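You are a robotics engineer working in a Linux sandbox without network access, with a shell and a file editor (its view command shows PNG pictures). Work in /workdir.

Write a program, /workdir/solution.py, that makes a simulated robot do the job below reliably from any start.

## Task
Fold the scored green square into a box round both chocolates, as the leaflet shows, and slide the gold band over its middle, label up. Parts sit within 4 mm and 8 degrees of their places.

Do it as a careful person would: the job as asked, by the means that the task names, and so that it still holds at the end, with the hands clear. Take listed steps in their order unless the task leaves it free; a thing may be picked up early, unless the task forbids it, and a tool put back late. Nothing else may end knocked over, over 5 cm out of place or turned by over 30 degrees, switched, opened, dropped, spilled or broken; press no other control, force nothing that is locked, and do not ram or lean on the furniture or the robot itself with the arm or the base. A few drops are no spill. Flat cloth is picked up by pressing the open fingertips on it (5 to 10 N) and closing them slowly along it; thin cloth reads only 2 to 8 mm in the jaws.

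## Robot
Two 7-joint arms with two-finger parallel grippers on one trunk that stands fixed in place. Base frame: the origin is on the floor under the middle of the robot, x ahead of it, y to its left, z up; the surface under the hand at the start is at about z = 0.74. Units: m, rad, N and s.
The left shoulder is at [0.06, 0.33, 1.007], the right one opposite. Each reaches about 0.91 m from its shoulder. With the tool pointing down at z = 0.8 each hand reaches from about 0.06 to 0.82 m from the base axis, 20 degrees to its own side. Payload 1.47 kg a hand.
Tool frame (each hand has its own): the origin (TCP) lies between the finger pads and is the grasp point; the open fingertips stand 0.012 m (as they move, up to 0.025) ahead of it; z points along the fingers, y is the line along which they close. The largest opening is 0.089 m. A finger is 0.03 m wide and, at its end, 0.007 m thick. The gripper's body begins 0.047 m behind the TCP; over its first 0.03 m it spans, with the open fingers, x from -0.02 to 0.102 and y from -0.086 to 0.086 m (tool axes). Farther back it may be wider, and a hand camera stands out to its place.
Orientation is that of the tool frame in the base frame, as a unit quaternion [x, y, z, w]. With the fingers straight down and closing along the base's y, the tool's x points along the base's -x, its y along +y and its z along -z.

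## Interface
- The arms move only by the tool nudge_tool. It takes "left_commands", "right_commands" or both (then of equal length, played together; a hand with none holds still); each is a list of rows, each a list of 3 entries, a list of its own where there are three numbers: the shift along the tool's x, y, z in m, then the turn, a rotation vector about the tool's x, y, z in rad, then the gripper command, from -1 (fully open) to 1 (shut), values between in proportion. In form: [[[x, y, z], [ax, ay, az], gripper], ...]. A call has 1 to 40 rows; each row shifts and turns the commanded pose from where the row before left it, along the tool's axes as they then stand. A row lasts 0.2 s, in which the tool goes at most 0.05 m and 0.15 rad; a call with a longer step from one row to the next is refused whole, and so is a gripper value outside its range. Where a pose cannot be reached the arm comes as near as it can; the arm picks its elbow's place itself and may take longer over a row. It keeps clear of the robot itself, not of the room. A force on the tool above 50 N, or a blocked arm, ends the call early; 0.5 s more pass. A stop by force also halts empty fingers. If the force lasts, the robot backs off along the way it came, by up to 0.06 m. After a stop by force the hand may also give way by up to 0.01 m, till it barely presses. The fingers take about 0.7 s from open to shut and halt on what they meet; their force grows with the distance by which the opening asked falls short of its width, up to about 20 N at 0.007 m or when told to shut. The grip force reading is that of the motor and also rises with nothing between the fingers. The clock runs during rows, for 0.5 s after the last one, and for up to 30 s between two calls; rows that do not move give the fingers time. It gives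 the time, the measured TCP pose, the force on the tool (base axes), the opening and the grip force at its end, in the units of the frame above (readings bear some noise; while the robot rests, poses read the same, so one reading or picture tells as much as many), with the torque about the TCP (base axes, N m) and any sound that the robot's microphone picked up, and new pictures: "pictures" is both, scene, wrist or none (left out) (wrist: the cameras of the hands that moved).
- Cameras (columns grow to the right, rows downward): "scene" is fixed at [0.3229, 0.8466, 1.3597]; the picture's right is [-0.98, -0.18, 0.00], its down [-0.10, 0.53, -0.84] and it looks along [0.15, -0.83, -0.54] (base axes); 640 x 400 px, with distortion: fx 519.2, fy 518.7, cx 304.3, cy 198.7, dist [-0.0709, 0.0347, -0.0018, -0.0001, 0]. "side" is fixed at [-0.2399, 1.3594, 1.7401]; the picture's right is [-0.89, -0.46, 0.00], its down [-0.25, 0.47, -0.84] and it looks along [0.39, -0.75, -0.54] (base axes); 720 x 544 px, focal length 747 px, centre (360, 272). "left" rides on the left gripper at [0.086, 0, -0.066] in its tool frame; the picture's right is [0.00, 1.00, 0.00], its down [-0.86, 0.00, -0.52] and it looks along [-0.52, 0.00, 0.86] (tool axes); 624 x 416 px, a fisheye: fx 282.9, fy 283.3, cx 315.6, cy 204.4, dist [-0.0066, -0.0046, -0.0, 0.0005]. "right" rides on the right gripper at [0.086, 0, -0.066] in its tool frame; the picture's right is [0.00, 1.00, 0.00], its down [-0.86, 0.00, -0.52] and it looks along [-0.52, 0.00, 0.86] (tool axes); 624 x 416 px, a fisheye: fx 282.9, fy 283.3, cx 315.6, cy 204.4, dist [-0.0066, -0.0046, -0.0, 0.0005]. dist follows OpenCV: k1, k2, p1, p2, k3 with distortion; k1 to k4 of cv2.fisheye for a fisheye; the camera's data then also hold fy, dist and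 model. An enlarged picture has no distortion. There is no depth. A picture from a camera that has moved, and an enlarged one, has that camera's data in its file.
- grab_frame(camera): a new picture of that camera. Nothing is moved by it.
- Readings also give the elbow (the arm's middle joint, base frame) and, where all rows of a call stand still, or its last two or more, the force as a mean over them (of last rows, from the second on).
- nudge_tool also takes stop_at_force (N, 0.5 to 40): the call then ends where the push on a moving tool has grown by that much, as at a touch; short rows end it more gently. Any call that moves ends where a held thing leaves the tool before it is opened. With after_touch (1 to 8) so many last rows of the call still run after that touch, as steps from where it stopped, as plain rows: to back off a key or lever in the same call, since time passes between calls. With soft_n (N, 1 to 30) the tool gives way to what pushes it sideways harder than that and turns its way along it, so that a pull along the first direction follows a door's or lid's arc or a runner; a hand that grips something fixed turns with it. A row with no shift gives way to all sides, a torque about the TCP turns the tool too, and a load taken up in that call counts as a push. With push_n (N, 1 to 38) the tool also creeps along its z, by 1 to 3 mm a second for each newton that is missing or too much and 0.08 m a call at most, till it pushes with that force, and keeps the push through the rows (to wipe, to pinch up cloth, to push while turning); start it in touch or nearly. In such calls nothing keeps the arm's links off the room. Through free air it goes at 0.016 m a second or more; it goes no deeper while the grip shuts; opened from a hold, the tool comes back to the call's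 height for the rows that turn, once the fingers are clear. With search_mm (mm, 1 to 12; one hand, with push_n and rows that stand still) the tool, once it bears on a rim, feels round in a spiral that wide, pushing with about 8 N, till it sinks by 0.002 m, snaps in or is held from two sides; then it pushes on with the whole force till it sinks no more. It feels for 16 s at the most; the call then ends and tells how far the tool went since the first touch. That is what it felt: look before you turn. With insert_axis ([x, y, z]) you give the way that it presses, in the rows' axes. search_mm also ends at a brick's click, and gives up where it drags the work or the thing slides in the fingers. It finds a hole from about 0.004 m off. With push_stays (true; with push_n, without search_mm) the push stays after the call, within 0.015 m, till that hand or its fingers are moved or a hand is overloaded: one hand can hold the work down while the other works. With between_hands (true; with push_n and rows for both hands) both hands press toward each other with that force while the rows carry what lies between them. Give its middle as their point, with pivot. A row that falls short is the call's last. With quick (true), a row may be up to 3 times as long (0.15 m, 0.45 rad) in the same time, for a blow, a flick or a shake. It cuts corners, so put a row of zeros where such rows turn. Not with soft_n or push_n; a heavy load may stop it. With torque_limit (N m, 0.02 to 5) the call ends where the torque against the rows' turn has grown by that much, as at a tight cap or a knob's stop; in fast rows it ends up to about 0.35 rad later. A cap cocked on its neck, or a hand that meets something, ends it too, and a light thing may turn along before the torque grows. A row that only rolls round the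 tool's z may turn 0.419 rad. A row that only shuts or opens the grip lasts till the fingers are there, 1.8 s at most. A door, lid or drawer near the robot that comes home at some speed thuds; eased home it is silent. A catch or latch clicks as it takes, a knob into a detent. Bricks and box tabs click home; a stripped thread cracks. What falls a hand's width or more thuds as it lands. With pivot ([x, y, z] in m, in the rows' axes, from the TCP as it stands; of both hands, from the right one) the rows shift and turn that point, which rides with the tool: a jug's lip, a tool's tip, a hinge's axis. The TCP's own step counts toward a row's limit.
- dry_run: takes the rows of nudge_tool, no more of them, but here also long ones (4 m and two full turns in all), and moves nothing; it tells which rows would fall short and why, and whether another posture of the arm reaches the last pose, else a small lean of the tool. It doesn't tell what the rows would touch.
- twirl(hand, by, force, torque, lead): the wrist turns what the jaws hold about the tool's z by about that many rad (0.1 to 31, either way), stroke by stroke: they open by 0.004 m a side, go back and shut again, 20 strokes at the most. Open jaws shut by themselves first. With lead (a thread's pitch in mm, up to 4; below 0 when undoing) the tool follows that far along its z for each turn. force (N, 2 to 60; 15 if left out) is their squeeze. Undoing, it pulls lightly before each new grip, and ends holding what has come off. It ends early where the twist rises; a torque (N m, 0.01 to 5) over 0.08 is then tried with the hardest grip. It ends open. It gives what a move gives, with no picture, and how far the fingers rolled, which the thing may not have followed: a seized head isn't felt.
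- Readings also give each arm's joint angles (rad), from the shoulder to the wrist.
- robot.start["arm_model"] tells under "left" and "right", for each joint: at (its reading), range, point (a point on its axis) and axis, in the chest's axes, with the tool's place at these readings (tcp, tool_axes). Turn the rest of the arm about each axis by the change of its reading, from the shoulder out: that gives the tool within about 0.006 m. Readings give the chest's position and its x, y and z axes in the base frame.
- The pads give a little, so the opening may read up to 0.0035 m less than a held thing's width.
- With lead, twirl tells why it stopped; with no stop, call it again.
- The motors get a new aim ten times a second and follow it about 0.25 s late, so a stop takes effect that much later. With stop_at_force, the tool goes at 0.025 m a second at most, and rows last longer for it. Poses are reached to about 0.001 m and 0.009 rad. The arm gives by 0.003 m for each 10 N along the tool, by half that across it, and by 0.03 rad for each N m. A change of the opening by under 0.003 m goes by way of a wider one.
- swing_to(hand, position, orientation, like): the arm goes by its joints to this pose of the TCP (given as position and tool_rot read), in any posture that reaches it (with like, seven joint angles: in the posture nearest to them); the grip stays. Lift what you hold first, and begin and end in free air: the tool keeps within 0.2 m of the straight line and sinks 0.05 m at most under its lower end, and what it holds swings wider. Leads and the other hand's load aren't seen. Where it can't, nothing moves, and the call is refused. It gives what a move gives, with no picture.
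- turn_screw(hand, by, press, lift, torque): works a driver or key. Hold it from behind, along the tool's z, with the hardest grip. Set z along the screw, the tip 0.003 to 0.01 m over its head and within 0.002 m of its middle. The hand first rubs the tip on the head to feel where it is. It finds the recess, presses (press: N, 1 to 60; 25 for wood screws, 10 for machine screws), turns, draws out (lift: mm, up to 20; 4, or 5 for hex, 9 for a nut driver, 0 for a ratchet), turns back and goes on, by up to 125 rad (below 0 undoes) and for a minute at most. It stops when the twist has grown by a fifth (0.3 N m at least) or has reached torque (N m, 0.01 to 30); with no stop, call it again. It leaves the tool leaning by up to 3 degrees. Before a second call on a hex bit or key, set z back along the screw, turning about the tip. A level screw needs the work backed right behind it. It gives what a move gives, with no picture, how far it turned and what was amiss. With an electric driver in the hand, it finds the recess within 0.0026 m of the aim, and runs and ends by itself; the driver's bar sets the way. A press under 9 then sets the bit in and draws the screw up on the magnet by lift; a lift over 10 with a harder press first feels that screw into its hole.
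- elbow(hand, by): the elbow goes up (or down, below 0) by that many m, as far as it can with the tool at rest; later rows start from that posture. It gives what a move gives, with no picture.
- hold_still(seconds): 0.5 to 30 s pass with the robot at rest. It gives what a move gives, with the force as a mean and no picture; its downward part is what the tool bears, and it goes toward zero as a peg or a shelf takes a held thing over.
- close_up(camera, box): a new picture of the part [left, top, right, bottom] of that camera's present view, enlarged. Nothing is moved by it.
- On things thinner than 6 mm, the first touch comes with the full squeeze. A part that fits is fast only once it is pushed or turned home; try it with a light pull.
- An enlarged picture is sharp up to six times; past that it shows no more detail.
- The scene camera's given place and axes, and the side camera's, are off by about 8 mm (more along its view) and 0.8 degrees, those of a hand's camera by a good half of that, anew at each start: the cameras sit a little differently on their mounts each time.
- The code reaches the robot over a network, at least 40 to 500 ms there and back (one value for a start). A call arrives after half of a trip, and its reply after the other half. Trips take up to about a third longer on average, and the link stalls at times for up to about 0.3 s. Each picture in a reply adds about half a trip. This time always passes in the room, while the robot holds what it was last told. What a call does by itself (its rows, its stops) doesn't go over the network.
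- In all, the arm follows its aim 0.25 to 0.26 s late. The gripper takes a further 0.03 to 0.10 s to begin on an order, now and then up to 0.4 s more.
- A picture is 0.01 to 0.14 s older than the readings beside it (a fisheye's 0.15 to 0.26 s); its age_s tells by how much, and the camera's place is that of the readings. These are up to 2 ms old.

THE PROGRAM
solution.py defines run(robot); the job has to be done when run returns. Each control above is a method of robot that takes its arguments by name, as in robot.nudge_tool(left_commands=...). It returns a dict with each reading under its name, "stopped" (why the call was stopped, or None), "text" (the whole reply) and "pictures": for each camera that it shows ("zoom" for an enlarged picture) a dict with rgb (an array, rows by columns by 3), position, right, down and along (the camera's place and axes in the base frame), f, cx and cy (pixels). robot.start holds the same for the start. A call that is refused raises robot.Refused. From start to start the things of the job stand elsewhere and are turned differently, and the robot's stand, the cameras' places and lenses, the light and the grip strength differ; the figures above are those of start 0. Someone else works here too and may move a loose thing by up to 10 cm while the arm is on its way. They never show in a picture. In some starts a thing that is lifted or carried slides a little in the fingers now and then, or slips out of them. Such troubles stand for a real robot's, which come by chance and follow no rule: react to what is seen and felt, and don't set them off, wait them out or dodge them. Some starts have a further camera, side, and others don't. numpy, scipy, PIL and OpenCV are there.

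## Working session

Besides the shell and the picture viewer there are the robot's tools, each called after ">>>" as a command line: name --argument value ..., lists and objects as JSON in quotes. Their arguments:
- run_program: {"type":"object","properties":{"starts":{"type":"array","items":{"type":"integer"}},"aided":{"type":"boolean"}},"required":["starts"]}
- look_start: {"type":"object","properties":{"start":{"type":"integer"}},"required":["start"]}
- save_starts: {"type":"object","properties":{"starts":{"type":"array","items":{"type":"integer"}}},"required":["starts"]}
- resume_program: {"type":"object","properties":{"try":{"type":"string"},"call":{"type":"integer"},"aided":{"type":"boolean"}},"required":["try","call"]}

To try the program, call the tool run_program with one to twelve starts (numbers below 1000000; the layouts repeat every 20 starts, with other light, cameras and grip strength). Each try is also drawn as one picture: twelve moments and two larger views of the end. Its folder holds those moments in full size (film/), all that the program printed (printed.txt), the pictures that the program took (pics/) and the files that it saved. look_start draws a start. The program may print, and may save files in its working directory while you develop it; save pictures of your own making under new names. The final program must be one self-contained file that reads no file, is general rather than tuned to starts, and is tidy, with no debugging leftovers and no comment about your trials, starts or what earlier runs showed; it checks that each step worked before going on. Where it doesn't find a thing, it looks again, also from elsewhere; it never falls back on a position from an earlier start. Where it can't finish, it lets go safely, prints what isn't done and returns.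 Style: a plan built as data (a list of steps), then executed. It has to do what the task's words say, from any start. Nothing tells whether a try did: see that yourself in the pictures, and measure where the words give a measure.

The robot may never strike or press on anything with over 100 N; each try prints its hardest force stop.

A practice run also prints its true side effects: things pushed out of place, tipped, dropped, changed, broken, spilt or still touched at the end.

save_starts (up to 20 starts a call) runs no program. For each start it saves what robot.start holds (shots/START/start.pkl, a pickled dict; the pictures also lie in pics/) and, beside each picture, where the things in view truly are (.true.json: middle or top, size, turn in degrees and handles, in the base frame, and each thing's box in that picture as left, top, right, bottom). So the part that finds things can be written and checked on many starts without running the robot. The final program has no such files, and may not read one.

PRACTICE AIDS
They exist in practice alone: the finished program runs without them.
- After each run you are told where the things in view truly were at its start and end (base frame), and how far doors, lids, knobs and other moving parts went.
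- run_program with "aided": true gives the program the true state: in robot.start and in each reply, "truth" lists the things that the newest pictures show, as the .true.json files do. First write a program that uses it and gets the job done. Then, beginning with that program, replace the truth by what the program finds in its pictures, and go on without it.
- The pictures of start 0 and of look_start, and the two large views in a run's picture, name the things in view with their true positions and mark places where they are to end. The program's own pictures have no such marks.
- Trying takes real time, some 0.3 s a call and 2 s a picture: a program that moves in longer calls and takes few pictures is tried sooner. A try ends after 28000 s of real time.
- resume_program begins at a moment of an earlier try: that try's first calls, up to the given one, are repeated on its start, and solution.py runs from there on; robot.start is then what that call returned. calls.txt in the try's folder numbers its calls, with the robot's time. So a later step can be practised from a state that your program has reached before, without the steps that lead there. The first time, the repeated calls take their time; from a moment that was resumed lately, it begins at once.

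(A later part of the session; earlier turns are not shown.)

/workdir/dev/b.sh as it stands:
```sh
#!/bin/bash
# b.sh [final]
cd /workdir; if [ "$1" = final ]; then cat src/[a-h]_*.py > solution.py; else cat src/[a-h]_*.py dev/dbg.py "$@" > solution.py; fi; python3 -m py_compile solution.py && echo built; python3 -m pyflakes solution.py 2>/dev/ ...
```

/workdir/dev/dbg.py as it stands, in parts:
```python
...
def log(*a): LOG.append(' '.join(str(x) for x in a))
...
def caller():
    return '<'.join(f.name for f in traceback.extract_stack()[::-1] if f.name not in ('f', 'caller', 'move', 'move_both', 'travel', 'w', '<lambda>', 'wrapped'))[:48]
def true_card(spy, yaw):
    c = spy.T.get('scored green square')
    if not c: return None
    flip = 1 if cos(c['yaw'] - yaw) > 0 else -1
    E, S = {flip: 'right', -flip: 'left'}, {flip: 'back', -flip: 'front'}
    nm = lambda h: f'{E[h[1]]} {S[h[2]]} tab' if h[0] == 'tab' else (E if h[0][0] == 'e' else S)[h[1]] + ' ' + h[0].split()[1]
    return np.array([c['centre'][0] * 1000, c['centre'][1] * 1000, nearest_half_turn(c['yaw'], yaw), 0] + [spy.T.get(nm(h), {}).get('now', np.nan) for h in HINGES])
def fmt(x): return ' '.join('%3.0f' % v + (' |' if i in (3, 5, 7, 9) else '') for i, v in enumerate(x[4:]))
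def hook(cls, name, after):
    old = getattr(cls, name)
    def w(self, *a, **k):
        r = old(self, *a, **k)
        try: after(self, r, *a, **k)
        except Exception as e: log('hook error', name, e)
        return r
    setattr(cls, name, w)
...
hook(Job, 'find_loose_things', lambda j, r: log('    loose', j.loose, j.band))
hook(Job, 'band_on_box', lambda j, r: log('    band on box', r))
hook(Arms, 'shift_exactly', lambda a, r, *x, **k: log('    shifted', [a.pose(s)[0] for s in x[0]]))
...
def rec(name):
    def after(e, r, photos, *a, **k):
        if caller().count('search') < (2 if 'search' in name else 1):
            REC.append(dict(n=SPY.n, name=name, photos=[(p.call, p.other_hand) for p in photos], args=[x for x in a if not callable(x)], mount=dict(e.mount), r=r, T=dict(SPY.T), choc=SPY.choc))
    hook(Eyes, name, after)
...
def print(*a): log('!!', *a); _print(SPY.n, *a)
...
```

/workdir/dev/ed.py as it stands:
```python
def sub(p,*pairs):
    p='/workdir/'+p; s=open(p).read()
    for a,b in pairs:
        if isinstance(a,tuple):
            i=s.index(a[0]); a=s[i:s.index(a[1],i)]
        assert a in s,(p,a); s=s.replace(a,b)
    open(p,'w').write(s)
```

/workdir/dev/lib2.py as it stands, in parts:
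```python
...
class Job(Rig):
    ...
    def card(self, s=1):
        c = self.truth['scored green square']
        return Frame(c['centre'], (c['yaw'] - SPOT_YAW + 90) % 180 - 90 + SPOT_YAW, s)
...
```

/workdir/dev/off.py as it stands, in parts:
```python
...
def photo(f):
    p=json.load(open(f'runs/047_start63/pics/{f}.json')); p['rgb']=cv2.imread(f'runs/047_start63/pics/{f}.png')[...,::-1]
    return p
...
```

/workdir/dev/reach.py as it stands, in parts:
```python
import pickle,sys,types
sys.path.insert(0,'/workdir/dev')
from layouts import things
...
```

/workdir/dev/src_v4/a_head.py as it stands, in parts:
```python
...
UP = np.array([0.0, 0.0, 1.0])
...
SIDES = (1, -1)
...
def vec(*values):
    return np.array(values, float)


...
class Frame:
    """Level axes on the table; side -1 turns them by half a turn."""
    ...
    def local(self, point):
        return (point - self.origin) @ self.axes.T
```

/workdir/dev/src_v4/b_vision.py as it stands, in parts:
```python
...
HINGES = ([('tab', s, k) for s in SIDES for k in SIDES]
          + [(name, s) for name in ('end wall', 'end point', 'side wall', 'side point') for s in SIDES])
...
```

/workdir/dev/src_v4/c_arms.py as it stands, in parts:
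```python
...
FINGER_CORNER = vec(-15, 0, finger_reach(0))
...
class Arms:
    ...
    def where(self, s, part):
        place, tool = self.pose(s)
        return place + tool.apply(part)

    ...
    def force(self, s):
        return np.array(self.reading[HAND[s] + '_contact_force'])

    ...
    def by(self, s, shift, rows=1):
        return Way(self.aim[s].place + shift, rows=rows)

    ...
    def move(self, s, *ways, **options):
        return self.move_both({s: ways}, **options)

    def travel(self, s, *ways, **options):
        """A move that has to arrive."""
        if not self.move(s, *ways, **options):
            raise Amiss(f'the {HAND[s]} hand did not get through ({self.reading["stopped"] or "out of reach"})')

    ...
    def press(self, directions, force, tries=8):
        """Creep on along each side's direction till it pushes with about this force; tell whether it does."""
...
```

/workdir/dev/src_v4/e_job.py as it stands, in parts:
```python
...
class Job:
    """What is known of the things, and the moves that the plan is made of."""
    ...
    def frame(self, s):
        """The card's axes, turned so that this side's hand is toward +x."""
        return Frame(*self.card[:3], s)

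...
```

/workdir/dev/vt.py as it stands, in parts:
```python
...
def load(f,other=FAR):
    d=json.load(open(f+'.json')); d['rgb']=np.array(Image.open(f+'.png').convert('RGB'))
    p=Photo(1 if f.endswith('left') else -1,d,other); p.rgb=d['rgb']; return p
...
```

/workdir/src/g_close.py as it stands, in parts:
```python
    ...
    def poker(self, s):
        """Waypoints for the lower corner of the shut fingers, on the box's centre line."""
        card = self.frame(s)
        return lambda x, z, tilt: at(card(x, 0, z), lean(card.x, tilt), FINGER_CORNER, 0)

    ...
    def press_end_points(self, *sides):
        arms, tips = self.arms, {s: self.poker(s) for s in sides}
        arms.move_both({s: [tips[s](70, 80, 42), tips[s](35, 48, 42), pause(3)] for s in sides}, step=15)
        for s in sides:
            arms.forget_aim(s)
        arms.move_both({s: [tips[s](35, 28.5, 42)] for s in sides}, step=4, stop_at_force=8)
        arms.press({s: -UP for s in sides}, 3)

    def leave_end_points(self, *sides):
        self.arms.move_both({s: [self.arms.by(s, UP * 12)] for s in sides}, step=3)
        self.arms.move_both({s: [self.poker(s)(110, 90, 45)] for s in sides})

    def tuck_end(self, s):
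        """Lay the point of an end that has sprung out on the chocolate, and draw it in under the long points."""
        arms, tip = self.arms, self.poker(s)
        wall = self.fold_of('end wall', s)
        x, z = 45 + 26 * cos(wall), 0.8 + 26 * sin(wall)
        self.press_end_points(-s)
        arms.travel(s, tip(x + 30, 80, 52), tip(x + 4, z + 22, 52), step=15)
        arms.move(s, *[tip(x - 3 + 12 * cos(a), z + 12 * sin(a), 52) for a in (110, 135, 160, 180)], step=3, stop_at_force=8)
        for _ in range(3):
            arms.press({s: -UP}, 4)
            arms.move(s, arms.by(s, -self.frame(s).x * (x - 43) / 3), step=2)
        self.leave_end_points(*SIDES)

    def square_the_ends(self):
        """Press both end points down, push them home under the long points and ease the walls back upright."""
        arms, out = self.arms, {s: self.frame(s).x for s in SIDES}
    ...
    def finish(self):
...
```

>>> run_program --starts '[63,1]' --aided true

```text
start 63: the program ran to its end; ended at 1576 s after 844 calls; force stops 0; side effects: none; picture: runs/049_start63/film.png
truly, at the start (base frame, m): scored green square middle [0.459, 0.186, 0.741], turned 7.0 degrees; gold paper band middle [0.377, 0.007, 0.764], turned 5.0 degrees; round chocolate middle [0.448, -0.154, 0.749], turned 171.0 degrees; round chocolate middle [0.46, 0.031, 0.755], turned -74.0 degrees; scored green square right back tab middle [0.509, 0.23, 0.746], turned to 22.0 degrees (shut 90.0, open 0.0); swap box leaflet middle [0.734, 0.233, 0.873], turned -73.0 degrees; scored green square right point middle [0.539, 0.195, 0.749], turned to 16.0 degrees (shut 90.0, open 0.0); scored green square back point middle [0.45, 0.258, 0.751], turned to 16.0 degrees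 (shut 90.0, open 0.0); scored green square right wall middle [0.516, 0.192, 0.743], turned to 8.9 degrees (shut 90.0, open 0.0); scored green square back wall middle [0.453, 0.231, 0.743], turned to 9.0 degrees (shut 90.0, open 0.0); scored green square right front tab middle [0.518, 0.154, 0.746], turned to 22.0 degrees (shut 90.0, open 0.0); scored green square left back tab middle [0.399, 0.218, 0.746], turned to 22.0 degrees (shut 90.0, open 0.0); scored green square front wall middle [0.464, 0.14, 0.743], turned to 9.0 degrees (shut 90.0, open 0.0); scored green square front point middle [0.467, 0.113, 0.751], turned to 16.0 degrees (shut 86.0, open 0.0); scored green square left wall middle [0.401, 0.179, 0.743], turned to 8.9 degrees (shut 90.0, open 0.0); scored green square left point middle [0.378, 0.177, 0.749], turned to 16.0 degrees (shut 90.0, open 0.0)
truly, at the end (base frame, m): scored green square middle [0.422, 0.292, 0.742], turned -76.0 degrees; gold paper band middle [0.422, 0.297, 0.758], turned 103.0 degrees; round chocolate middle [0.428, 0.271, 0.751], turned -167.0 degrees; round chocolate middle [0.418, 0.313, 0.751], turned -62.0 degrees; scored green square left point middle [0.41, 0.34, 0.772], turned to 75.9 degrees (shut 90.0, open 0.0); scored green square right point middle [0.43, 0.261, 0.768], turned to 83.3 degrees (shut 90.0, open 0.0); scored green square right wall middle [0.433, 0.249, 0.754], turned to 94.3 degrees (shut 90.0, open 0.0); scored green square left wall middle [0.409, 0.342, 0.753], turned to 59.8 degrees (shut 90.0, open 0.0); scored green square left front tab middle [0.382, 0.326, 0.756], turned to 90.1 degrees (shut 90.0, open 0.0); scored green square left back tab middle [0.441, 0.341, 0.756], turned to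 89.9 degrees (shut 90.0, open 0.0); scored green square right back tab middle [0.46, 0.265, 0.752], turned to 89.8 degrees (shut 90.0, open 0.0); scored green square right front tab middle [0.401, 0.25, 0.752], turned to 90.2 degrees (shut 90.0, open 0.0); scored green square back point middle [0.438, 0.296, 0.771], turned to 82.9 degrees (shut 90.0, open 0.0); scored green square front point middle [0.406, 0.288, 0.77], turned to 87.4 degrees (shut 86.0, open 0.0); scored green square back wall middle [0.453, 0.3, 0.755], turned to 91.0 degrees (shut 90.0, open 0.0); scored green square front wall middle [0.391, 0.284, 0.755], turned to 91.1 degrees (shut 90.0, open 0.0)
truly, parts that move: scored green square right back tab turns from 90 (shut) to 0 (open) degrees: 22 at the start, 22 to 140.4 on the way, 89.8 at the end; scored green square right point turns from 90 (shut) to 0 (open) degrees: 16 at the start, 16 to 107.9 on the way, 83.3 at the end; scored green square back point turns from 90 (shut) to 0 (open) degrees: 16 at the start, -7.3 to 87.7 on the way, 82.9 at the end; scored green square right wall turns from 90 (shut) to 0 (open) degrees: 8.9 at the start, 4.3 to 96.3 on the way, 94.3 at the end; scored green square back wall turns from 90 (shut) to 0 (open) degrees: 9 at the start, 4.7 to 130.6 on the way, 91 at the end; scored green square right front tab turns from 90 (shut) to 0 (open) degrees: 22 at the start, 22 to 148.4 on the way, 90.2 at the end; scored green square left back tab turns from 90 (shut) to 0 (open) degrees: 22 at the start, 22 to 140.4 on the way, 89.9 at the end; scored green square front wall turns from 90 (shut) to 0 (open) degrees: 9 at the start, 4.7 to 137.5 on the way, 91.1 at the end
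683 square the ends and check the box: the walls do not stand square
737 square the ends and check the box: the walls do not stand square
791 square the ends and check the box: the walls do not stand square
844 square the ends and check the box: the walls do not stand square
844 Not done: square the ends and check the box; take the right hand away; take the left hand away

start 1: the program ran to its end; ended at 1382 s after 805 calls; force stops 0; side effects: none; picture: runs/049_start1/film.png
truly, at the start (base frame, m): scored green square middle [0.492, 0.241, 0.741], turned -19.0 degrees; gold paper band middle [0.38, -0.011, 0.764], turned 38.0 degrees; round chocolate middle [0.441, -0.102, 0.755], turned 80.0 degrees; round chocolate middle [0.56, 0.046, 0.749], turned 96.0 degrees; swap trimmings board middle [0.418, -0.092, 0.743], turned -96.0 degrees; scored green square left point middle [0.416, 0.268, 0.749], turned to 16.0 degrees (shut 90.0, open 0.0); scored green square left back tab middle [0.453, 0.296, 0.746], turned to 22.0 degrees (shut 90.0, open 0.0); scored green square left wall middle [0.437, 0.26, 0.743], turned to 8.9 degrees (shut 90.0, open 0.0); scored green square left front tab middle [0.427, 0.223, 0.746], turned to 22.0 degrees (shut 90.0, open 0.0); scored green square back point middle [0.516, 0.31, 0.751], turned to 16.0 degrees (shut 90.0, open 0.0); scored green square back wall middle [0.507, 0.284, 0.743], turned to 9.0 degrees (shut 90.0, open 0.0); scored green square front point middle [0.468, 0.172, 0.751], turned to 16.0 degrees (shut 86.0, open 0.0); scored green square front wall middle [0.477, 0.198, 0.743], turned to 9.0 degrees (shut 90.0, open 0.0); scored green square right back tab middle [0.557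, 0.259, 0.746], turned to 22.0 degrees (shut 90.0, open 0.0); scored green square right front tab middle [0.531, 0.186, 0.746], turned to 22.0 degrees (shut 90.0, open 0.0); scored green square right wall middle [0.547, 0.221, 0.743], turned to 8.9 degrees (shut 90.0, open 0.0)
truly, at the end (base frame, m): scored green square middle [0.423, 0.292, 0.742], turned -81.0 degrees; gold paper band middle [0.421, 0.294, 0.758], turned 99.0 degrees; round chocolate middle [0.424, 0.271, 0.751], turned 99.0 degrees; round chocolate middle [0.42, 0.312, 0.751], turned 64.0 degrees; scored green square left point middle [0.416, 0.334, 0.773], turned to 73.0 degrees (shut 90.0, open 0.0); scored green square right point middle [0.428, 0.26, 0.768], turned to 84.2 degrees (shut 90.0, open 0.0); scored green square right wall middle [0.43, 0.248, 0.754], turned to 93.5 degrees (shut 90.0, open 0.0); scored green square left wall middle [0.416, 0.34, 0.754], turned to 74.4 degrees (shut 90.0, open 0.0); scored green square right back tab middle [0.458, 0.261, 0.752], turned to 89.8 degrees (shut 90.0, open 0.0); scored green square right front tab middle [0.398, 0.252, 0.752], turned to 89.8 degrees (shut 90.0, open 0.0); scored green square left back tab middle [0.447, 0.336, 0.755], turned to 90.2 degrees (shut 90.0, open 0.0); scored green square left front tab middle [0.387, 0.326, 0.755], turned to 90.2 degrees (shut 90.0, open 0.0); scored green square back point middle [0.439, 0.294, 0.771], turned to 82.9 degrees (shut 90.0, open 0.0); scored green square front point middle [0.407, 0.289, 0.77], turned to 87.5 degrees (shut 86.0, open 0.0); scored green square back wall middle [0.454, 0.297, 0.755], turned to 91.0 degrees (shut 90.0, open 0.0); scored green square front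 wall middle [0.392, 0.287, 0.755], turned to 91.0 degrees (shut 90.0, open 0.0)
truly, parts that move: scored green square left point turns from 90 (shut) to 0 (open) degrees: 16 at the start, 16 to 130 on the way, 73 at the end; scored green square left back tab turns from 90 (shut) to 0 (open) degrees: 22 at the start, 22 to 143.7 on the way, 90.2 at the end; scored green square left wall turns from 90 (shut) to 0 (open) degrees: 8.9 at the start, 3.8 to 96.3 on the way, 74.4 at the end; scored green square left front tab turns from 90 (shut) to 0 (open) degrees: 22 at the start, 22 to 144 on the way, 90.2 at the end; scored green square back point turns from 90 (shut) to 0 (open) degrees: 16 at the start, -4.7 to 88.8 on the way, 82.9 at the end; scored green square back wall turns from 90 (shut) to 0 (open) degrees: 9 at the start, 0.1 to 132.9 on the way, 91 at the end; scored green square front point turns from 86 (shut) to 0 (open) degrees: 16 at the start, -8 to 92.4 on the way, 87.5 at the end; scored green square front wall turns from 90 (shut) to 0 (open) degrees: 9 at the start, 0.4 to 134 on the way, 91 at the end
486 slide the band on: the fingers missed the band
656 square the ends and check the box: the walls do not stand square
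707 square the ends and check the box: the walls do not stand square
756 square the ends and check the box: the walls do not stand square
805 square the ends and check the box: the walls do not stand square
805 Not done: square the ends and check the box; take the right hand away; take the left hand away
```

```bash
cd /workdir; sed -n '/== forced keep/,/== slide/p' runs/049_start63/log.txt | cut -c1-125; for d in 63 1; do sed -n '/== pull out/,$p' runs/049_start$d/log.txt | grep -v -E '^    band|shifted' | head -22 | cut -c1-165; done; grep -E '^6(3[3-9]|[4-6][0-9]) ' runs/049_start63/elbows.txt | sed -E 's/ e\[[^]]*\] q\[[^]]*\]//g' | cut -c1-80
```

```text
== forced keep (call 497, 975 s)
  501 keep_left_end_in<force  90  90  90  90 |  97  96 |  65  65 |  92  92 |  55  47 @[418.1 312.1 104.3] F[[0,0,0],[0,0,0]]
      true                   111 110 111 110 |  96  96 |  65  64 |  92  92 |  55  47 d[0.1 1.1 0.3] choc [[-23, 0], [20, -1]]
    squeeze -1 True ask 61.6 w 64.8 f 8.1
    PRESS short push_end_in<keep_left_end_in<force_keep<attempt< 5 [array([-0.6,  3.5, -0.7])]
  523 push_end_in<keep_left_  90  90  90  90 |  95  96 |  65  65 |  92  91 |  55  47 @[420.  310.2 104. ] F[[-1,4,0],[1,-4,1]
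      true                   107 103 107 103 |  96  96 |  65  64 |  92  91 |  53  47 d[-0.   0.2  0. ] choc [[-22, -1], [20, 
  529 push_end_in<keep_left_  90  90  90  90 |  96  97 |  65  65 |  91  92 |  55  47 @[419.3 311.8 103.8] F[[-1,0,0],[-1,0,0]
      true                   107 103 107 103 |  96  96 |  65  64 |  92  91 |  53  47 d[ 0.3 -0.2 -0.2] choc [[-22, -1], [21, 
    squeeze 1 True ask 59.3 w 65.0 f 13.5
== slide the band on (call 536, 1044 s)
== pull out (call 614, 1194 s)
  618 band_on_box<pull_left_  90  90  90  90 |  96  96 |  83  83 |  91  91 |  85  85 @[419.7 311.9 104.5] F[[0,0,0],[0,-1,0]]
      true                    90  90  90  90 |  96  96 |  81  81 |  91  91 |  87  83 d[ 0.7 -0.1 -0.5] choc [[-22, -1], [21, -1]]
== square the ends and check the box (call 630, 1222 s)
  634 band_on_box<finish<att  89  89  90  90 |  60  96 |  67  83 |  91  91 |  85  85 @[419.5 313.2 103.9] F[[0,0,0],[0,1,0]]
      true                    90  90  90  90 |  57  96 |  70  81 |  91  91 |  87  83 d[-0.5  1.2 -0.1] choc [[-24, -1], [19, -1]]
hook error band_on_box <lambda>() takes 2 positional arguments but 3 were given
  661 band_on_box<finish<att  90  90  90  90 |  71  92 |  83  83 |  91  91 |  85  85 @[419.1 311.1 103.9] F[[0,0,0],[0,0,0]]
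      true                    90  90  90  90 |  65  96 |  73  81 |  91  91 |  87  83 d[ 0.1  3.1 -0.1] choc [[-25, -1], [17, -1]]
hook error band_on_box <lambda>() takes 2 positional arguments but 3 were given
    PRESS short press_end_points<square_the_ends<finish<attempt< 3 [array([ 0.7, -0.4,  3.7]), array([-1.1,  0.2,  3.5])]
  683 band_on_box<finish<att  90  90  90  90 |  68  90 |  85  85 |  91  91 |  85  85 @[419.2 309.2 104.2] F[[0,0,1],[0,0,-1]]
      true                    90  90  90  90 |  60  93 |  75  84 |  91  91 |  87  83 d[-0.8  3.2  0.2] choc [[-25, -1], [18, -1]]
!! square the ends and check the box: the walls do not stand square
  687 band_on_box<finish<att  90  89  90  90 |  64  91 |  72  85 |  91  90 |  85  85 @[419.2 308.4 104.1] F[[0,0,0],[0,-1,0]]
      true                    90  90  90  90 |  60  93 |  75  84 |  91  91 |  87  83 d[-0.8  2.4  0.1] choc [[-24, -1], [19, -1]]
hook error band_on_box <lambda>() takes 2 positional arguments but 3 were given
  716 band_on_box<finish<att  91  89  90  90 |  70  94 |  85  85 |  91  91 |  85  85 @[419.5 304.8 104.6] F[[0,0,0],[0,-1,0]]
      true                    90  90  90  90 |  65  96 |  75  81 |  91  91 |  87  83 d[-0.5  2.8 -0.4] choc [[-25, 0], [18, -1]]
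hook error band_on_box <lambda>() takes 2 positional arguments but 3 were given
    PRESS short press_end_points<square_the_ends<finish<attempt< 3 [array([ 1.7, -0.5,  1.8]), array([0.1, 0.6, 2.7])]
  737 band_on_box<finish<att  90  90  90  90 |  66  91 |  85  85 |  91  91 |  85  85 @[419.6 303.8 104.9] F[[0,1,0],[0,0,1]]
== pull out (call 590, 1051 s)
  594 band_on_box<pull_left_  90  90  90  90 |  96  97 |  83  83 |  90  92 |  85  85 @[419.6 306.9 101.5] F[[0,-1,-1],[0,1,0]]
      true                    90  90  90  90 |  96  95 |  82  82 |  91  91 |  87  83 d[ 0.6 -0.1 -0.5] choc [[-22, 3], [20, 0]]
== square the ends and check the box (call 606, 1077 s)
  610 band_on_box<finish<att  88  88  90  90 |  57  96 |  68  83 |  91  90 |  85  85 @[419.4 306.8 100.4] F[[0,0,0],[0,0,0]]
      true                    90  90  90  90 |  56  96 |  70  81 |  91  91 |  88  83 d[-0.6  0.8 -0.6] choc [[-23, 2], [19, -1]]
hook error band_on_box <lambda>() takes 2 positional arguments but 3 were given
  634 band_on_box<finish<att  90  90  90  90 |  73  93 |  83  83 |  90  91 |  85  85 @[420.3 305.5 100.4] F[[0,0,0],[0,0,1]]
      true                    90  90  90  90 |  67  96 |  73  81 |  91  91 |  87  83 d[-0.7  2.5  0.4] choc [[-25, 2], [18, -1]]
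hook error band_on_box <lambda>() takes 2 positional arguments but 3 were given
    PRESS short press_end_points<square_the_ends<finish<attempt< 3 [array([-0.1,  0.9,  3.1]), array([-0.1, -0.3,  3.7])]
  656 band_on_box<finish<att  90  90  90  90 |  68  91 |  85  85 |  90  91 |  85  85 @[421.  304.1 100.4] F[[0,0,0],[0,0,0]]
      true                    90  90  90  90 |  63  93 |  73  85 |  91  91 |  87  83 d[-1.   1.1 -0.6] choc [[-24, 2], [19, 0]]
!! square the ends and check the box: the walls do not stand square
  660 band_on_box<finish<att  89  89  90  90 |  65  92 |  72  85 |  90  91 |  85  85 @[421.  303.6 100.4] F[[-1,0,-1],[1,0,0]]
      true                    90  90  90  90 |  63  93 |  73  85 |  91  91 |  87  83 d[-1.   0.6 -0.6] choc [[-24, 2], [20, -1]]
hook error band_on_box <lambda>() takes 2 positional arguments but 3 were given
  687 band_on_box<finish<att  90  90  90  90 |  77  94 |  85  85 |  91  91 |  85  85 @[421.  300.9 100.1] F[[0,1,0],[0,0,0]]
      true                    90  90  90  90 |  71  96 |  73  81 |  91  91 |  87  83 d[0.  1.9 0.1] choc [[-24, 2], [18, 0]]
hook error band_on_box <lambda>() takes 2 positional arguments but 3 were given
  707 band_on_box<finish<att  90  89  90  90 |  69  92 |  85  85 |  90  91 |  85  85 @[421.  299.4  99.2] F[[0,0,0],[2,0,0]]
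      true                    90  90  90  90 |  65  93 |  73  85 |  91  91 |  87  83 d[-0.   1.4  0.2] choc [[-23, 3], [19, -1]]
635 press_end_points<tuck_end<fini l [390,426,857] r [429,275,816]
636 press_end_points<tuck_end<fini l [390,426,857] r [430,273,797]
637 press<press_end_points<tuck_en l [390,426,857] r [430,273,797]
638 press<press_end_points<tuck_en l [390,426,857] r [430,273,796]
639 press<press_end_points<tuck_en l [390,426,857] r [430,274,796]
640 press<press_end_points<tuck_en l [390,426,857] r [430,274,795]
641 press<press_end_points<tuck_en l [390,426,857] r [430,274,795]
642 press<press_end_points<tuck_en l [390,426,857] r [430,274,793]
643 press<press_end_points<tuck_en l [390,426,857] r [430,274,793]
644 tuck_end<finish<attempt<attemp l [402,384,811] r [430,274,793]
645 tuck_end<finish<attempt<attemp l [407,367,790] r [430,274,794]
646 press<tuck_end<finish<attempt< l [406,367,790] r [430,274,793]
647 press<tuck_end<finish<attempt< l [407,367,789] r [430,274,794]
648 tuck_end<finish<attempt<attemp l [408,362,789] r [431,273,794]
649 press<tuck_end<finish<attempt< l [408,362,789] r [431,273,794]
650 press<tuck_end<finish<attempt< l [408,362,789] r [431,273,794]
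651 tuck_end<finish<attempt<attemp l [409,356,789] r [430,273,793]
652 press<tuck_end<finish<attempt< l [409,356,789] r [430,273,793]
653 press<tuck_end<finish<attempt< l [409,356,789] r [430,273,793]
654 press<tuck_end<finish<attempt< l [409,356,788] r [430,273,794]
655 tuck_end<finish<attempt<attemp l [410,352,788] r [430,273,793]
656 leave_end_points<tuck_end<fini l [410,351,799] r [429,273,804]
657 leave_end_points<tuck_end<fini l [391,427,858] r [448,201,859]
662 press_end_points<square_the_en l [408,351,814] r [428,272,816]
663 press_end_points<square_the_en l [411,350,797] r [429,271,797]
664 press<press_end_points<square_ l [411,351,797] r [429,271,797]
665 press<press_end_points<square_ l [411,351,796] r [429,271,795]
666 press<press_end_points<square_ l [411,351,796] r [429,271,794]
667 press<press_end_points<square_ l [411,351,795] r [429,271,794]
668 press<press_end_points<square_ l [411,351,794] r [429,272,793]
669 press<press_end_points<square_ l [411,351,792] r [429,272,793]
```

```bash
cd /workdir; sed -i "s/hook(Job, 'band_on_box', lambda j, r: /hook(Job, 'band_on_box', lambda j, r, *a: /" dev/dbg.py; grep mount runs/049_start63/log.txt; cat > dev/x3.py <<E

# resume at the end (development only)
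MOUNT = $(python3 -c "
import pickle
m=pickle.load(open('runs/049_start63/rec.pkl','rb'))[-1]['mount']; print({k:v.round(4).tolist() for k,v in m.items()})")
def peek(a, r, d, *x):
    if 'tuck_end' in caller()[:16]:
        a.photo(1); j = JOB; t = true_card(SPY, j.card[2]); fr = Frame(*t[:3])
        log('      peek', fmt(t)[18:40], t[:3], 'finger', fr.local(a.where(1, FINGER_CORNER)), fr.local(a.where(-1, FINGER_CORNER)), fr.axes @ a.force(1), fr.axes @ a.force(-1))
hook(Arms, 'press', peek)
def _run(robot):
    global JOB
    JOB = job = Job(robot)
    job.eyes.mount = {s: np.array(m) for s, m in MOUNT.items()}
    job.folds = dict(zip(HINGES, [90] * 4 + [95, 95, 83, 83, 91.5, 91.5, 85, 85]))
    job.card = vec(419.5, 313, 104, 0, *job.folds.values()); job.band = vec(419.5, 313, 757, 104, 0, 0)
    job.finish()
E
python3 - <<'E'
import sys; sys.path.insert(0,'/workdir/dev')
from ed import sub
sub('src/g_close.py',
('''        for _ in range(3):
            arms.press({s: -UP}, 4)
            arms.move(s, arms.by(s, -self.frame(s).x * (x - 43) / 3), step=2)
''','''        arms.press({s: -UP}, 4)
        for _ in range(4):
            arms.move(s, arms.by(s, -self.frame(s).x * (x - 38) / 4), step=2)
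            arms.press({s: -UP}, 4)
'''))
E
dev/b.sh dev/x3.py
```

```text
built
```

>>> resume_program --try "049_start63" --call 630 --aided true

```text
start 63: the program crashed; ended at 1306 s after 63 calls; force stops 0; side effects: none; picture: runs/050_start63/film.png
truly, at the start (base frame, m): scored green square middle [0.459, 0.186, 0.741], turned 7.0 degrees; gold paper band middle [0.377, 0.007, 0.764], turned 5.0 degrees; round chocolate middle [0.448, -0.154, 0.749], turned 171.0 degrees; round chocolate middle [0.46, 0.031, 0.755], turned -74.0 degrees; scored green square right back tab middle [0.509, 0.23, 0.746], turned to 22.0 degrees (shut 90.0, open 0.0); swap box leaflet middle [0.734, 0.233, 0.873], turned -73.0 degrees; scored green square right point middle [0.539, 0.195, 0.749], turned to 16.0 degrees (shut 90.0, open 0.0); scored green square back point middle [0.45, 0.258, 0.751], turned to 16.0 degrees (shut 90.0, open 0.0); scored green square right wall middle [0.516, 0.192, 0.743], turned to 8.9 degrees (shut 90.0, open 0.0); scored green square back wall middle [0.453, 0.231, 0.743], turned to 9.0 degrees (shut 90.0, open 0.0); scored green square right front tab middle [0.518, 0.154, 0.746], turned to 22.0 degrees (shut 90.0, open 0.0); scored green square left back tab middle [0.399, 0.218, 0.746], turned to 22.0 degrees (shut 90.0, open 0.0); scored green square front wall middle [0.464, 0.14, 0.743], turned to 9.0 degrees (shut 90.0, open 0.0); scored green square front point middle [0.467, 0.113, 0.751], turned to 16.0 degrees (shut 86.0, open 0.0); scored green square left wall middle [0.401, 0.179, 0.743], turned to 8.9 degrees (shut 90.0, open 0.0); scored green square left point middle [0.378, 0.177, 0.749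], turned to 16.0 degrees (shut 90.0, open 0.0)
truly, at the end (base frame, m): scored green square middle [0.42, 0.306, 0.742], turned -76.0 degrees; gold paper band middle [0.421, 0.309, 0.758], turned 103.0 degrees; round chocolate middle [0.425, 0.285, 0.751], turned -167.0 degrees; round chocolate middle [0.416, 0.326, 0.751], turned -63.0 degrees; scored green square left point middle [0.409, 0.352, 0.773], turned to 73.5 degrees (shut 90.0, open 0.0); scored green square right point middle [0.428, 0.275, 0.768], turned to 84.2 degrees (shut 90.0, open 0.0); scored green square right wall middle [0.431, 0.263, 0.754], turned to 93.4 degrees (shut 90.0, open 0.0); scored green square left wall middle [0.408, 0.355, 0.753], turned to 63.9 degrees (shut 90.0, open 0.0); scored green square left back tab middle [0.439, 0.354, 0.755], turned to 89.9 degrees (shut 90.0, open 0.0); scored green square left front tab middle [0.38, 0.339, 0.755], turned to 90.0 degrees (shut 90.0, open 0.0); scored green square right back tab middle [0.458, 0.278, 0.752], turned to 89.7 degrees (shut 90.0, open 0.0); scored green square right front tab middle [0.399, 0.264, 0.752], turned to 90.1 degrees (shut 90.0, open 0.0); scored green square back point middle [0.436, 0.31, 0.771], turned to 82.9 degrees (shut 90.0, open 0.0); scored green square front point middle [0.404, 0.302, 0.77], turned to 87.4 degrees (shut 86.0, open 0.0); scored green square back wall middle [0.451, 0.313, 0.755], turned to 91.0 degrees (shut 90.0, open 0.0); scored green square front wall middle [0.389, 0.298, 0.755], turned to 91.1 degrees (shut 90.0, open 0.0)
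truly, parts that move: scored green square right back tab turns from 90 (shut) to 0 (open) degrees: 22 at the start, 22 to 141.6 on the way, 89.7 at the end; scored green square right point turns from 90 (shut) to 0 (open) degrees: 16 at the start, 16 to 108.6 on the way, 84.2 at the end; scored green square back point turns from 90 (shut) to 0 (open) degrees: 16 at the start, -10.6 to 87.8 on the way, 82.9 at the end; scored green square right wall turns from 90 (shut) to 0 (open) degrees: 8.9 at the start, 4.2 to 96.4 on the way, 93.4 at the end; scored green square back wall turns from 90 (shut) to 0 (open) degrees: 9 at the start, 1.1 to 131.2 on the way, 91 at the end; scored green square right front tab turns from 90 (shut) to 0 (open) degrees: 22 at the start, 22 to 148.3 on the way, 90.1 at the end; scored green square left back tab turns from 90 (shut) to 0 (open) degrees: 22 at the start, 22 to 141.6 on the way, 89.9 at the end; scored green square front wall turns from 90 (shut) to 0 (open) degrees: 9 at the start, 2.2 to 137.1 on the way, 91.1 at the end
Traceback (most recent call last):
  File "solution.py", line 1576, in run
    try: _run(SPY)
         ~~~~^^^^^
  File "solution.py", line 1594, in _run
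    job.finish()
    ~~~~~~~~~~^^
  File "solution.py", line 1395, in finish
    raise Amiss('the walls do not stand square')
<run_path>.Amiss: the walls do not stand square
```

```bash
cd /workdir; grep -v -E '^    band|shifted' runs/050_start63/log.txt | head -12 | cut -c1-200; python3 - <<'E'
import cv2, numpy as np, glob
fs=sorted(glob.glob('runs/050_start63/pics/*_left.png'))[1:9]
T=[]
for f in fs:
    im=cv2.imread(f)[110:340,200:430]
    im=cv2.resize(im,(320,320),interpolation=cv2.INTER_CUBIC); im=(255*(im/255.)**0.6).astype(np.uint8)
    cv2.putText(im,f[-12:-4],(4,14),0,0.5,(0,0,255),1); T.append(im)
cv2.imwrite('dev/m.png',np.vstack([np.hstack(T[i:i+4]) for i in range(0,8,4)]))
E
```

```text
    4 band_on_box<finish<_ru  88  89  90  90 |  60  94 |  64  83 |  90  91 |  85  85 @[419.6 313.3 103.7] F[[0,0,0],[0,0,0]]
      true                    90  90  90  90 |  56  96 |  70  81 |  91  91 |  87  83 d[-0.4  2.3 -0.3] choc [[-23, 1], [18, -1]]
      peek  61  96 | 126  97 |  9 [420. 311. 104.] finger [45.3 -1.4 22.1] [-32.9  -1.1  25.4] [0.7 0.  3.4] [-0.7 -0.2  3.8]
      peek  61  96 | 126  97 |  9 [420. 310. 104.] finger [42.1 -1.2 22.2] [-32.3  -1.2  25.1] [ 1.  -0.4  3.5] [-0.8  0.1  3.6]
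      peek  63  96 | 125  97 |  9 [420. 309. 104.] finger [37.4 -1.1 21.8] [-31.2  -1.4  24.9] [ 0.4 -1.4  3.2] [-1.1 -1.3  2.6]
      peek  64  96 | 125  97 |  9 [420. 309. 104.] finger [32.6 -1.1 20.7] [-30.8  -1.1  24.7] [-0.3  0.4  4.4] [-0.1 -0.1  2.3]
      peek  65  96 | 124  97 |  9 [420. 308. 104.] finger [30.  -1.6 21.4] [-30.5  -1.5  24.7] [ 3.5 -0.   5.3] [-0.9  1.2  3.8]
   44 band_on_box<finish<_ru  91  90  90  90 |  73  91 |  83  83 |  90  91 |  85  85 @[419.6 309.  104.2] F[[0,0,0],[0,0,0]]
      true                    90  90  90  90 |  67  96 |  74  81 |  91  91 |  87  83 d[-0.4  3.  -0.8] choc [[-25, 1], [17, -1]]
   63 band_on_box<finish<_ru  90  90  90  90 |  70  89 |  85  85 |  91  90 |  85  85 @[419.8 308.6 103.6] F[[1,1,0],[1,0,0]]
      true                    90  90  90  90 |  64  93 |  74  84 |  91  91 |  87  83 d[-0.2  2.6 -0.4] choc [[-24, 0], [18, 0]]
Traceback (most recent call last):Traceback (most recent call last):
  File "<stdin>", line 8, in <module>
ValueError: all the input array dimensions except for the concatenation axis must match exactly, but along dimension 1, the array at index 0 has size 1280 and the array at index 1 has size 960
```

View /workdir/dev/m.png

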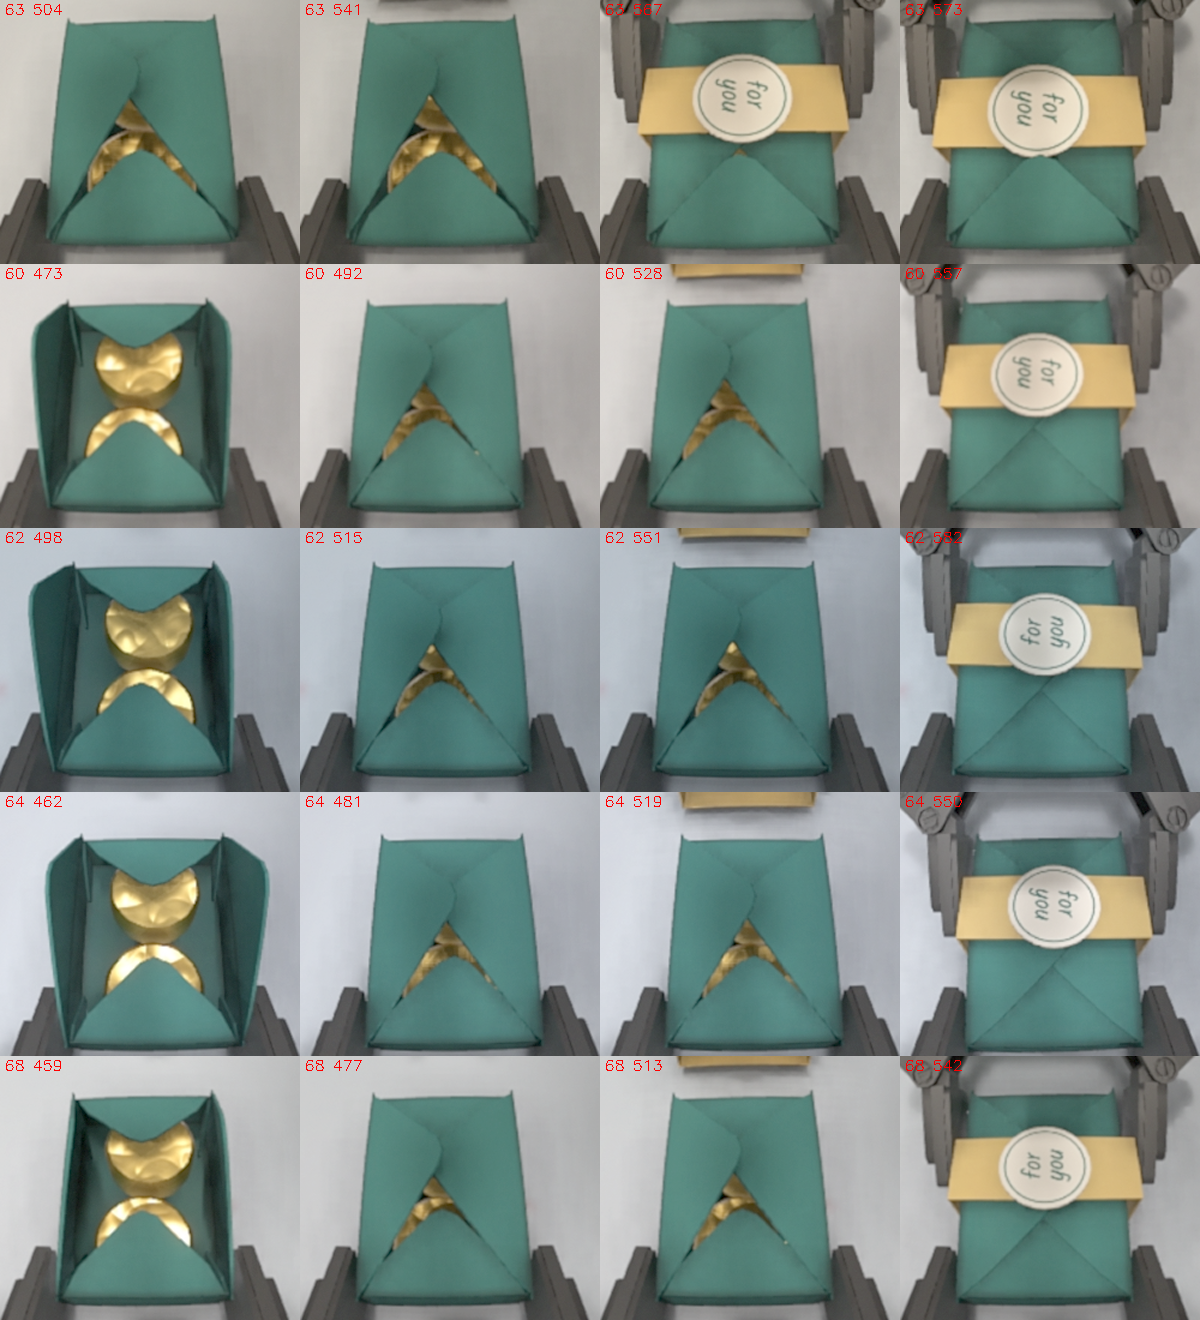

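```bash
cd /workdir; python3 - <<'E'
import sys; sys.path.insert(0,'/workdir/dev')
from ed import sub
sub('src/g_close.py',
(("    def tuck_end(self, s):","        self.leave_end_points(*SIDES)\n\n    def square"),'''    def tuck_end(self, s):
        """Push the wall of an end that has sprung out upright, press its point down and draw it under the long points."""
        arms, tip = self.arms, self.poker(s)
        self.press_end_points(-s)
        arms.travel(s, tip(100, 60, 42), tip(68, 16, 42), step=15)
        arms.move(s, tip(58, 19, 42), tip(49, 24, 42), step=3, stop_at_force=8)
        arms.press({s: -UP}, 0)
        arms.move(s, tip(46, 27, 42), tip(43, 27.5, 42), step=1.5)
        arms.press({s: -UP}, 0)
        arms.move(s, tip(40, 26, 42), step=1.5)
        arms.press({s: -UP}, 7)
        for _ in range(3):
            arms.move(s, arms.by(s, -self.frame(s).x * 3), step=1.5)
            arms.press({s: -UP}, 7)
'''))
E
sed -i 's/^    job.finish()$/    try: job.finish()\n    except Amiss as e: print(e)/' dev/x3.py; dev/b.sh dev/x3.py
```

```text
built
```

>>> resume_program --try "049_start63" --call 630 --aided true

```text
start 63: the program ran to its end; ended at 1321 s after 71 calls; force stops 0; side effects: none; picture: runs/051_start63/film.png
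truly, at the start (base frame, m): scored green square middle [0.459, 0.186, 0.741], turned 7.0 degrees; gold paper band middle [0.377, 0.007, 0.764], turned 5.0 degrees; round chocolate middle [0.448, -0.154, 0.749], turned 171.0 degrees; round chocolate middle [0.46, 0.031, 0.755], turned -74.0 degrees; scored green square right back tab middle [0.509, 0.23, 0.746], turned to 22.0 degrees (shut 90.0, open 0.0); swap box leaflet middle [0.734, 0.233, 0.873], turned -73.0 degrees; scored green square right point middle [0.539, 0.195, 0.749], turned to 16.0 degrees (shut 90.0, open 0.0); scored green square back point middle [0.45, 0.258, 0.751], turned to 16.0 degrees (shut 90.0, open 0.0); scored green square right wall middle [0.516, 0.192, 0.743], turned to 8.9 degrees (shut 90.0, open 0.0); scored green square back wall middle [0.453, 0.231, 0.743], turned to 9.0 degrees (shut 90.0, open 0.0); scored green square right front tab middle [0.518, 0.154, 0.746], turned to 22.0 degrees (shut 90.0, open 0.0); scored green square left back tab middle [0.399, 0.218, 0.746], turned to 22.0 degrees (shut 90.0, open 0.0); scored green square front wall middle [0.464, 0.14, 0.743], turned to 9.0 degrees (shut 90.0, open 0.0); scored green square front point middle [0.467, 0.113, 0.751], turned to 16.0 degrees (shut 86.0, open 0.0); scored green square left wall middle [0.401, 0.179, 0.743], turned to 8.9 degrees (shut 90.0, open 0.0); scored green square left point middle [0.378, 0.177, 0.749], turned to 16.0 degrees (shut 90.0, open 0.0)
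truly, at the end (base frame, m): scored green square middle [0.424, 0.294, 0.742], turned -76.0 degrees; gold paper band middle [0.424, 0.3, 0.758], turned 103.0 degrees; round chocolate middle [0.421, 0.314, 0.751], turned -63.0 degrees; scored green square left point middle [0.414, 0.335, 0.773], turned to 70.1 degrees (shut 90.0, open 0.0); scored green square right point middle [0.432, 0.264, 0.768], turned to 82.5 degrees (shut 90.0, open 0.0); scored green square right wall middle [0.435, 0.251, 0.754], turned to 95.1 degrees (shut 90.0, open 0.0); scored green square left wall middle [0.413, 0.341, 0.754], turned to 75.4 degrees (shut 90.0, open 0.0); scored green square left front tab middle [0.386, 0.325, 0.754], turned to 90.2 degrees (shut 90.0, open 0.0); scored green square left back tab middle [0.445, 0.339, 0.754], turned to 89.5 degrees (shut 90.0, open 0.0); scored green square back point middle [0.441, 0.298, 0.771], turned to 83.1 degrees (shut 90.0, open 0.0); scored green square front point middle [0.408, 0.29, 0.77], turned to 87.5 degrees (shut 86.0, open 0.0); scored green square back wall middle [0.455, 0.302, 0.755], turned to 90.8 degrees (shut 90.0, open 0.0); scored green square front wall middle [0.394, 0.286, 0.755], turned to 91.0 degrees (shut 90.0, open 0.0); swap trimmings board middle [0.407, -0.038, 0.743], turned -65.0 degrees; swap box leaflet middle [0.747, 0.237, 0.873], turned -75.0 degrees
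truly, parts that move: scored green square right back tab turns from 90 (shut) to 0 (open) degrees: 22 at the start, 22 to 22 on the way, 22 at the end; scored green square right point turns from 90 (shut) to 0 (open) degrees: 16 at the start, 16 to 98 on the way, 82.5 at the end; scored green square back point turns from 90 (shut) to 0 (open) degrees: 16 at the start, 16 to 87.5 on the way, 83.1 at the end; scored green square right wall turns from 90 (shut) to 0 (open) degrees: 8.9 at the start, 8.9 to 96.2 on the way, 95.1 at the end; scored green square back wall turns from 90 (shut) to 0 (open) degrees: 9 at the start, 9 to 91 on the way, 90.8 at the end; scored green square right front tab turns from 90 (shut) to 0 (open) degrees: 22 at the start, 22 to 22 on the way, 22 at the end; scored green square left back tab turns from 90 (shut) to 0 (open) degrees: 22 at the start, 22 to 89.9 on the way, 89.5 at the end; scored green square front wall turns from 90 (shut) to 0 (open) degrees: 9 at the start, 9 to 91.1 on the way, 91 at the end
71 the walls do not stand square
```

```bash
cd /workdir; grep -v -E '^    band|shifted' runs/051_start63/log.txt | head -16 | cut -c1-170
```

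```text
    4 band_on_box<finish<_ru  89  89  90  90 |  60  93 |  65  83 |  90  91 |  85  85 @[419.7 313.5 103.9] F[[0,0,0],[0,0,0]]
      true                    90  90 nan nan |  56  96 |  70  81 |  91  91 |  87  83 d[-0.3  2.5 -0.1] choc [[18, -1]]
      peek  88  96 |  70  97 |  9 [420. 311. 104.] finger [51.6 -1.  23.3] [-33.2  -0.4  24.8] [-0.4 -0.1  1.1] [ 0.6 -0.7  2.3]
      peek  94  96 |  55  97 |  9 [420. 311. 104.] finger [44.4 -0.1 26.9] [-32.8  -1.4  24.8] [ 0.5 -0.6  0.5] [-1.   1.5  2.8]
      peek  96  96 |  43  97 |  9 [420. 311. 104.] finger [42.6 -1.5 24.2] [-33.4  -2.1  25.1] [2.1 0.7 5.9] [-0.5 -0.8  3.7]
      peek  96  96 |  43  97 |  9 [420. 311. 104.] finger [40.2 -1.2 23.9] [-33.3  -1.6  24.6] [ 2.  -0.5  5.7] [-0.5 -0.5  1.8]
      peek  96  96 |  52  97 |  8 [420. 311. 104.] finger [37.2 -1.7 23.4] [-33.6  -1.4  24.9] [2.3 0.6 7. ] [-1.9  1.7  3.6]
      peek  96  96 |  53  97 |  8 [420. 311. 104.] finger [35.8 -2.3 23.1] [-34.1  -1.7  24.8] [3.3 1.  8.7] [-3.2  0.7  3.6]
   51 band_on_box<finish<_ru  90  90  90  90 |  80  94 |  83  83 |  90  89 |  85  85 @[423.3 300.3 104.4] F[[0,0,0],[0,0,0]]
      true                    90  88 nan nan |  80  96 |  58  81 |  91  89 |  88  85 d[ 0.3  1.3 -0.6] choc [[18, 0]]
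    stop 53 press_end_points<square_the_ends<finish<_run<run stopped in row 5 (left hand): the force on the tool changed by as much
    PRESS short press_end_points<square_the_ends<finish<_run<run 3 [array([-1.3, -1. ,  4.7]), array([-0.3, -0.2,  2. ])]
   71 band_on_box<finish<_ru  90  90  90  90 |  77  91 |  85  85 |  91  90 |  85  85 @[424.2 295.9 103.4] F[[0,0,0],[0,1,-1]]
      true                    90  90 nan nan |  75  95 |  70  82 |  91  91 |  88  83 d[ 0.2  1.9 -0.6] choc [[18, -1]]
!! the walls do not stand square
```

```bash
cd /workdir; python3 - <<'E'
import sys; sys.path.insert(0,'/workdir/dev')
from ed import sub
sub('src/g_close.py',
("tip(58, 19, 42), tip(49, 24, 42)","tip(60, 19, 42), tip(53, 23, 42)"),
("tip(46, 27, 42), tip(43, 27.5, 42), step=1.5","tip(51, 30, 42), tip(45, 33, 42), step=2"),
("tip(40, 26, 42), step=1.5","tip(44, 27, 42), step=1.5"),
("for _ in range(3):\n            arms.move(s, arms.by(s, -self.frame(s).x * 3)","for _ in range(4):\n            arms.move(s, arms.by(s, -self.frame(s).x * 3)"))
E
dev/b.sh dev/x3.py
```

```text
built
```

>>> resume_program --try "049_start63" --call 630 --aided true

```text
start 63: the program ran to its end; ended at 1331 s after 80 calls; force stops 0; side effects: none; picture: runs/052_start63/film.png
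truly, at the start (base frame, m): scored green square middle [0.459, 0.186, 0.741], turned 7.0 degrees; gold paper band middle [0.377, 0.007, 0.764], turned 5.0 degrees; round chocolate middle [0.448, -0.154, 0.749], turned 171.0 degrees; round chocolate middle [0.46, 0.031, 0.755], turned -74.0 degrees; scored green square right back tab middle [0.509, 0.23, 0.746], turned to 22.0 degrees (shut 90.0, open 0.0); swap box leaflet middle [0.734, 0.233, 0.873], turned -73.0 degrees; scored green square right point middle [0.539, 0.195, 0.749], turned to 16.0 degrees (shut 90.0, open 0.0); scored green square back point middle [0.45, 0.258, 0.751], turned to 16.0 degrees (shut 90.0, open 0.0); scored green square right wall middle [0.516, 0.192, 0.743], turned to 8.9 degrees (shut 90.0, open 0.0); scored green square back wall middle [0.453, 0.231, 0.743], turned to 9.0 degrees (shut 90.0, open 0.0); scored green square right front tab middle [0.518, 0.154, 0.746], turned to 22.0 degrees (shut 90.0, open 0.0); scored green square left back tab middle [0.399, 0.218, 0.746], turned to 22.0 degrees (shut 90.0, open 0.0); scored green square front wall middle [0.464, 0.14, 0.743], turned to 9.0 degrees (shut 90.0, open 0.0); scored green square front point middle [0.467, 0.113, 0.751], turned to 16.0 degrees (shut 86.0, open 0.0); scored green square left wall middle [0.401, 0.179, 0.743], turned to 8.9 degrees (shut 90.0, open 0.0); scored green square left point middle [0.378, 0.177, 0.749], turned to 16.0 degrees (shut 90.0, open 0.0)
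truly, at the end (base frame, m): scored green square middle [0.422, 0.3, 0.742], turned -76.0 degrees; gold paper band middle [0.422, 0.304, 0.758], turned 103.0 degrees; round chocolate middle [0.418, 0.32, 0.751], turned -63.0 degrees; scored green square left point middle [0.411, 0.342, 0.773], turned to 70.1 degrees (shut 90.0, open 0.0); scored green square right point middle [0.429, 0.269, 0.768], turned to 84.1 degrees (shut 90.0, open 0.0); scored green square right wall middle [0.432, 0.257, 0.754], turned to 93.6 degrees (shut 90.0, open 0.0); scored green square left wall middle [0.41, 0.348, 0.754], turned to 72.5 degrees (shut 90.0, open 0.0); scored green square left back tab middle [0.442, 0.346, 0.755], turned to 89.7 degrees (shut 90.0, open 0.0); scored green square left front tab middle [0.383, 0.332, 0.755], turned to 90.1 degrees (shut 90.0, open 0.0); scored green square back point middle [0.438, 0.304, 0.771], turned to 83.0 degrees (shut 90.0, open 0.0); scored green square front point middle [0.406, 0.296, 0.77], turned to 87.4 degrees (shut 86.0, open 0.0); scored green square back wall middle [0.453, 0.307, 0.755], turned to 90.9 degrees (shut 90.0, open 0.0); scored green square front wall middle [0.391, 0.292, 0.755], turned to 91.0 degrees (shut 90.0, open 0.0); swap trimmings board middle [0.407, -0.038, 0.743], turned -65.0 degrees; swap box leaflet middle [0.747, 0.237, 0.873], turned -75.0 degrees
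truly, parts that move: scored green square right back tab turns from 90 (shut) to 0 (open) degrees: 22 at the start, 22 to 22 on the way, 22 at the end; scored green square right point turns from 90 (shut) to 0 (open) degrees: 16 at the start, 16 to 99.4 on the way, 84.1 at the end; scored green square back point turns from 90 (shut) to 0 (open) degrees: 16 at the start, 16 to 85.2 on the way, 83 at the end; scored green square right wall turns from 90 (shut) to 0 (open) degrees: 8.9 at the start, 8.9 to 96.2 on the way, 93.6 at the end; scored green square back wall turns from 90 (shut) to 0 (open) degrees: 9 at the start, 9 to 91 on the way, 90.9 at the end; scored green square right front tab turns from 90 (shut) to 0 (open) degrees: 22 at the start, 22 to 22 on the way, 22 at the end; scored green square left back tab turns from 90 (shut) to 0 (open) degrees: 22 at the start, 22 to 90.1 on the way, 89.7 at the end; scored green square front wall turns from 90 (shut) to 0 (open) degrees: 9 at the start, 9 to 91.1 on the way, 91 at the end
80 the walls do not stand square
```

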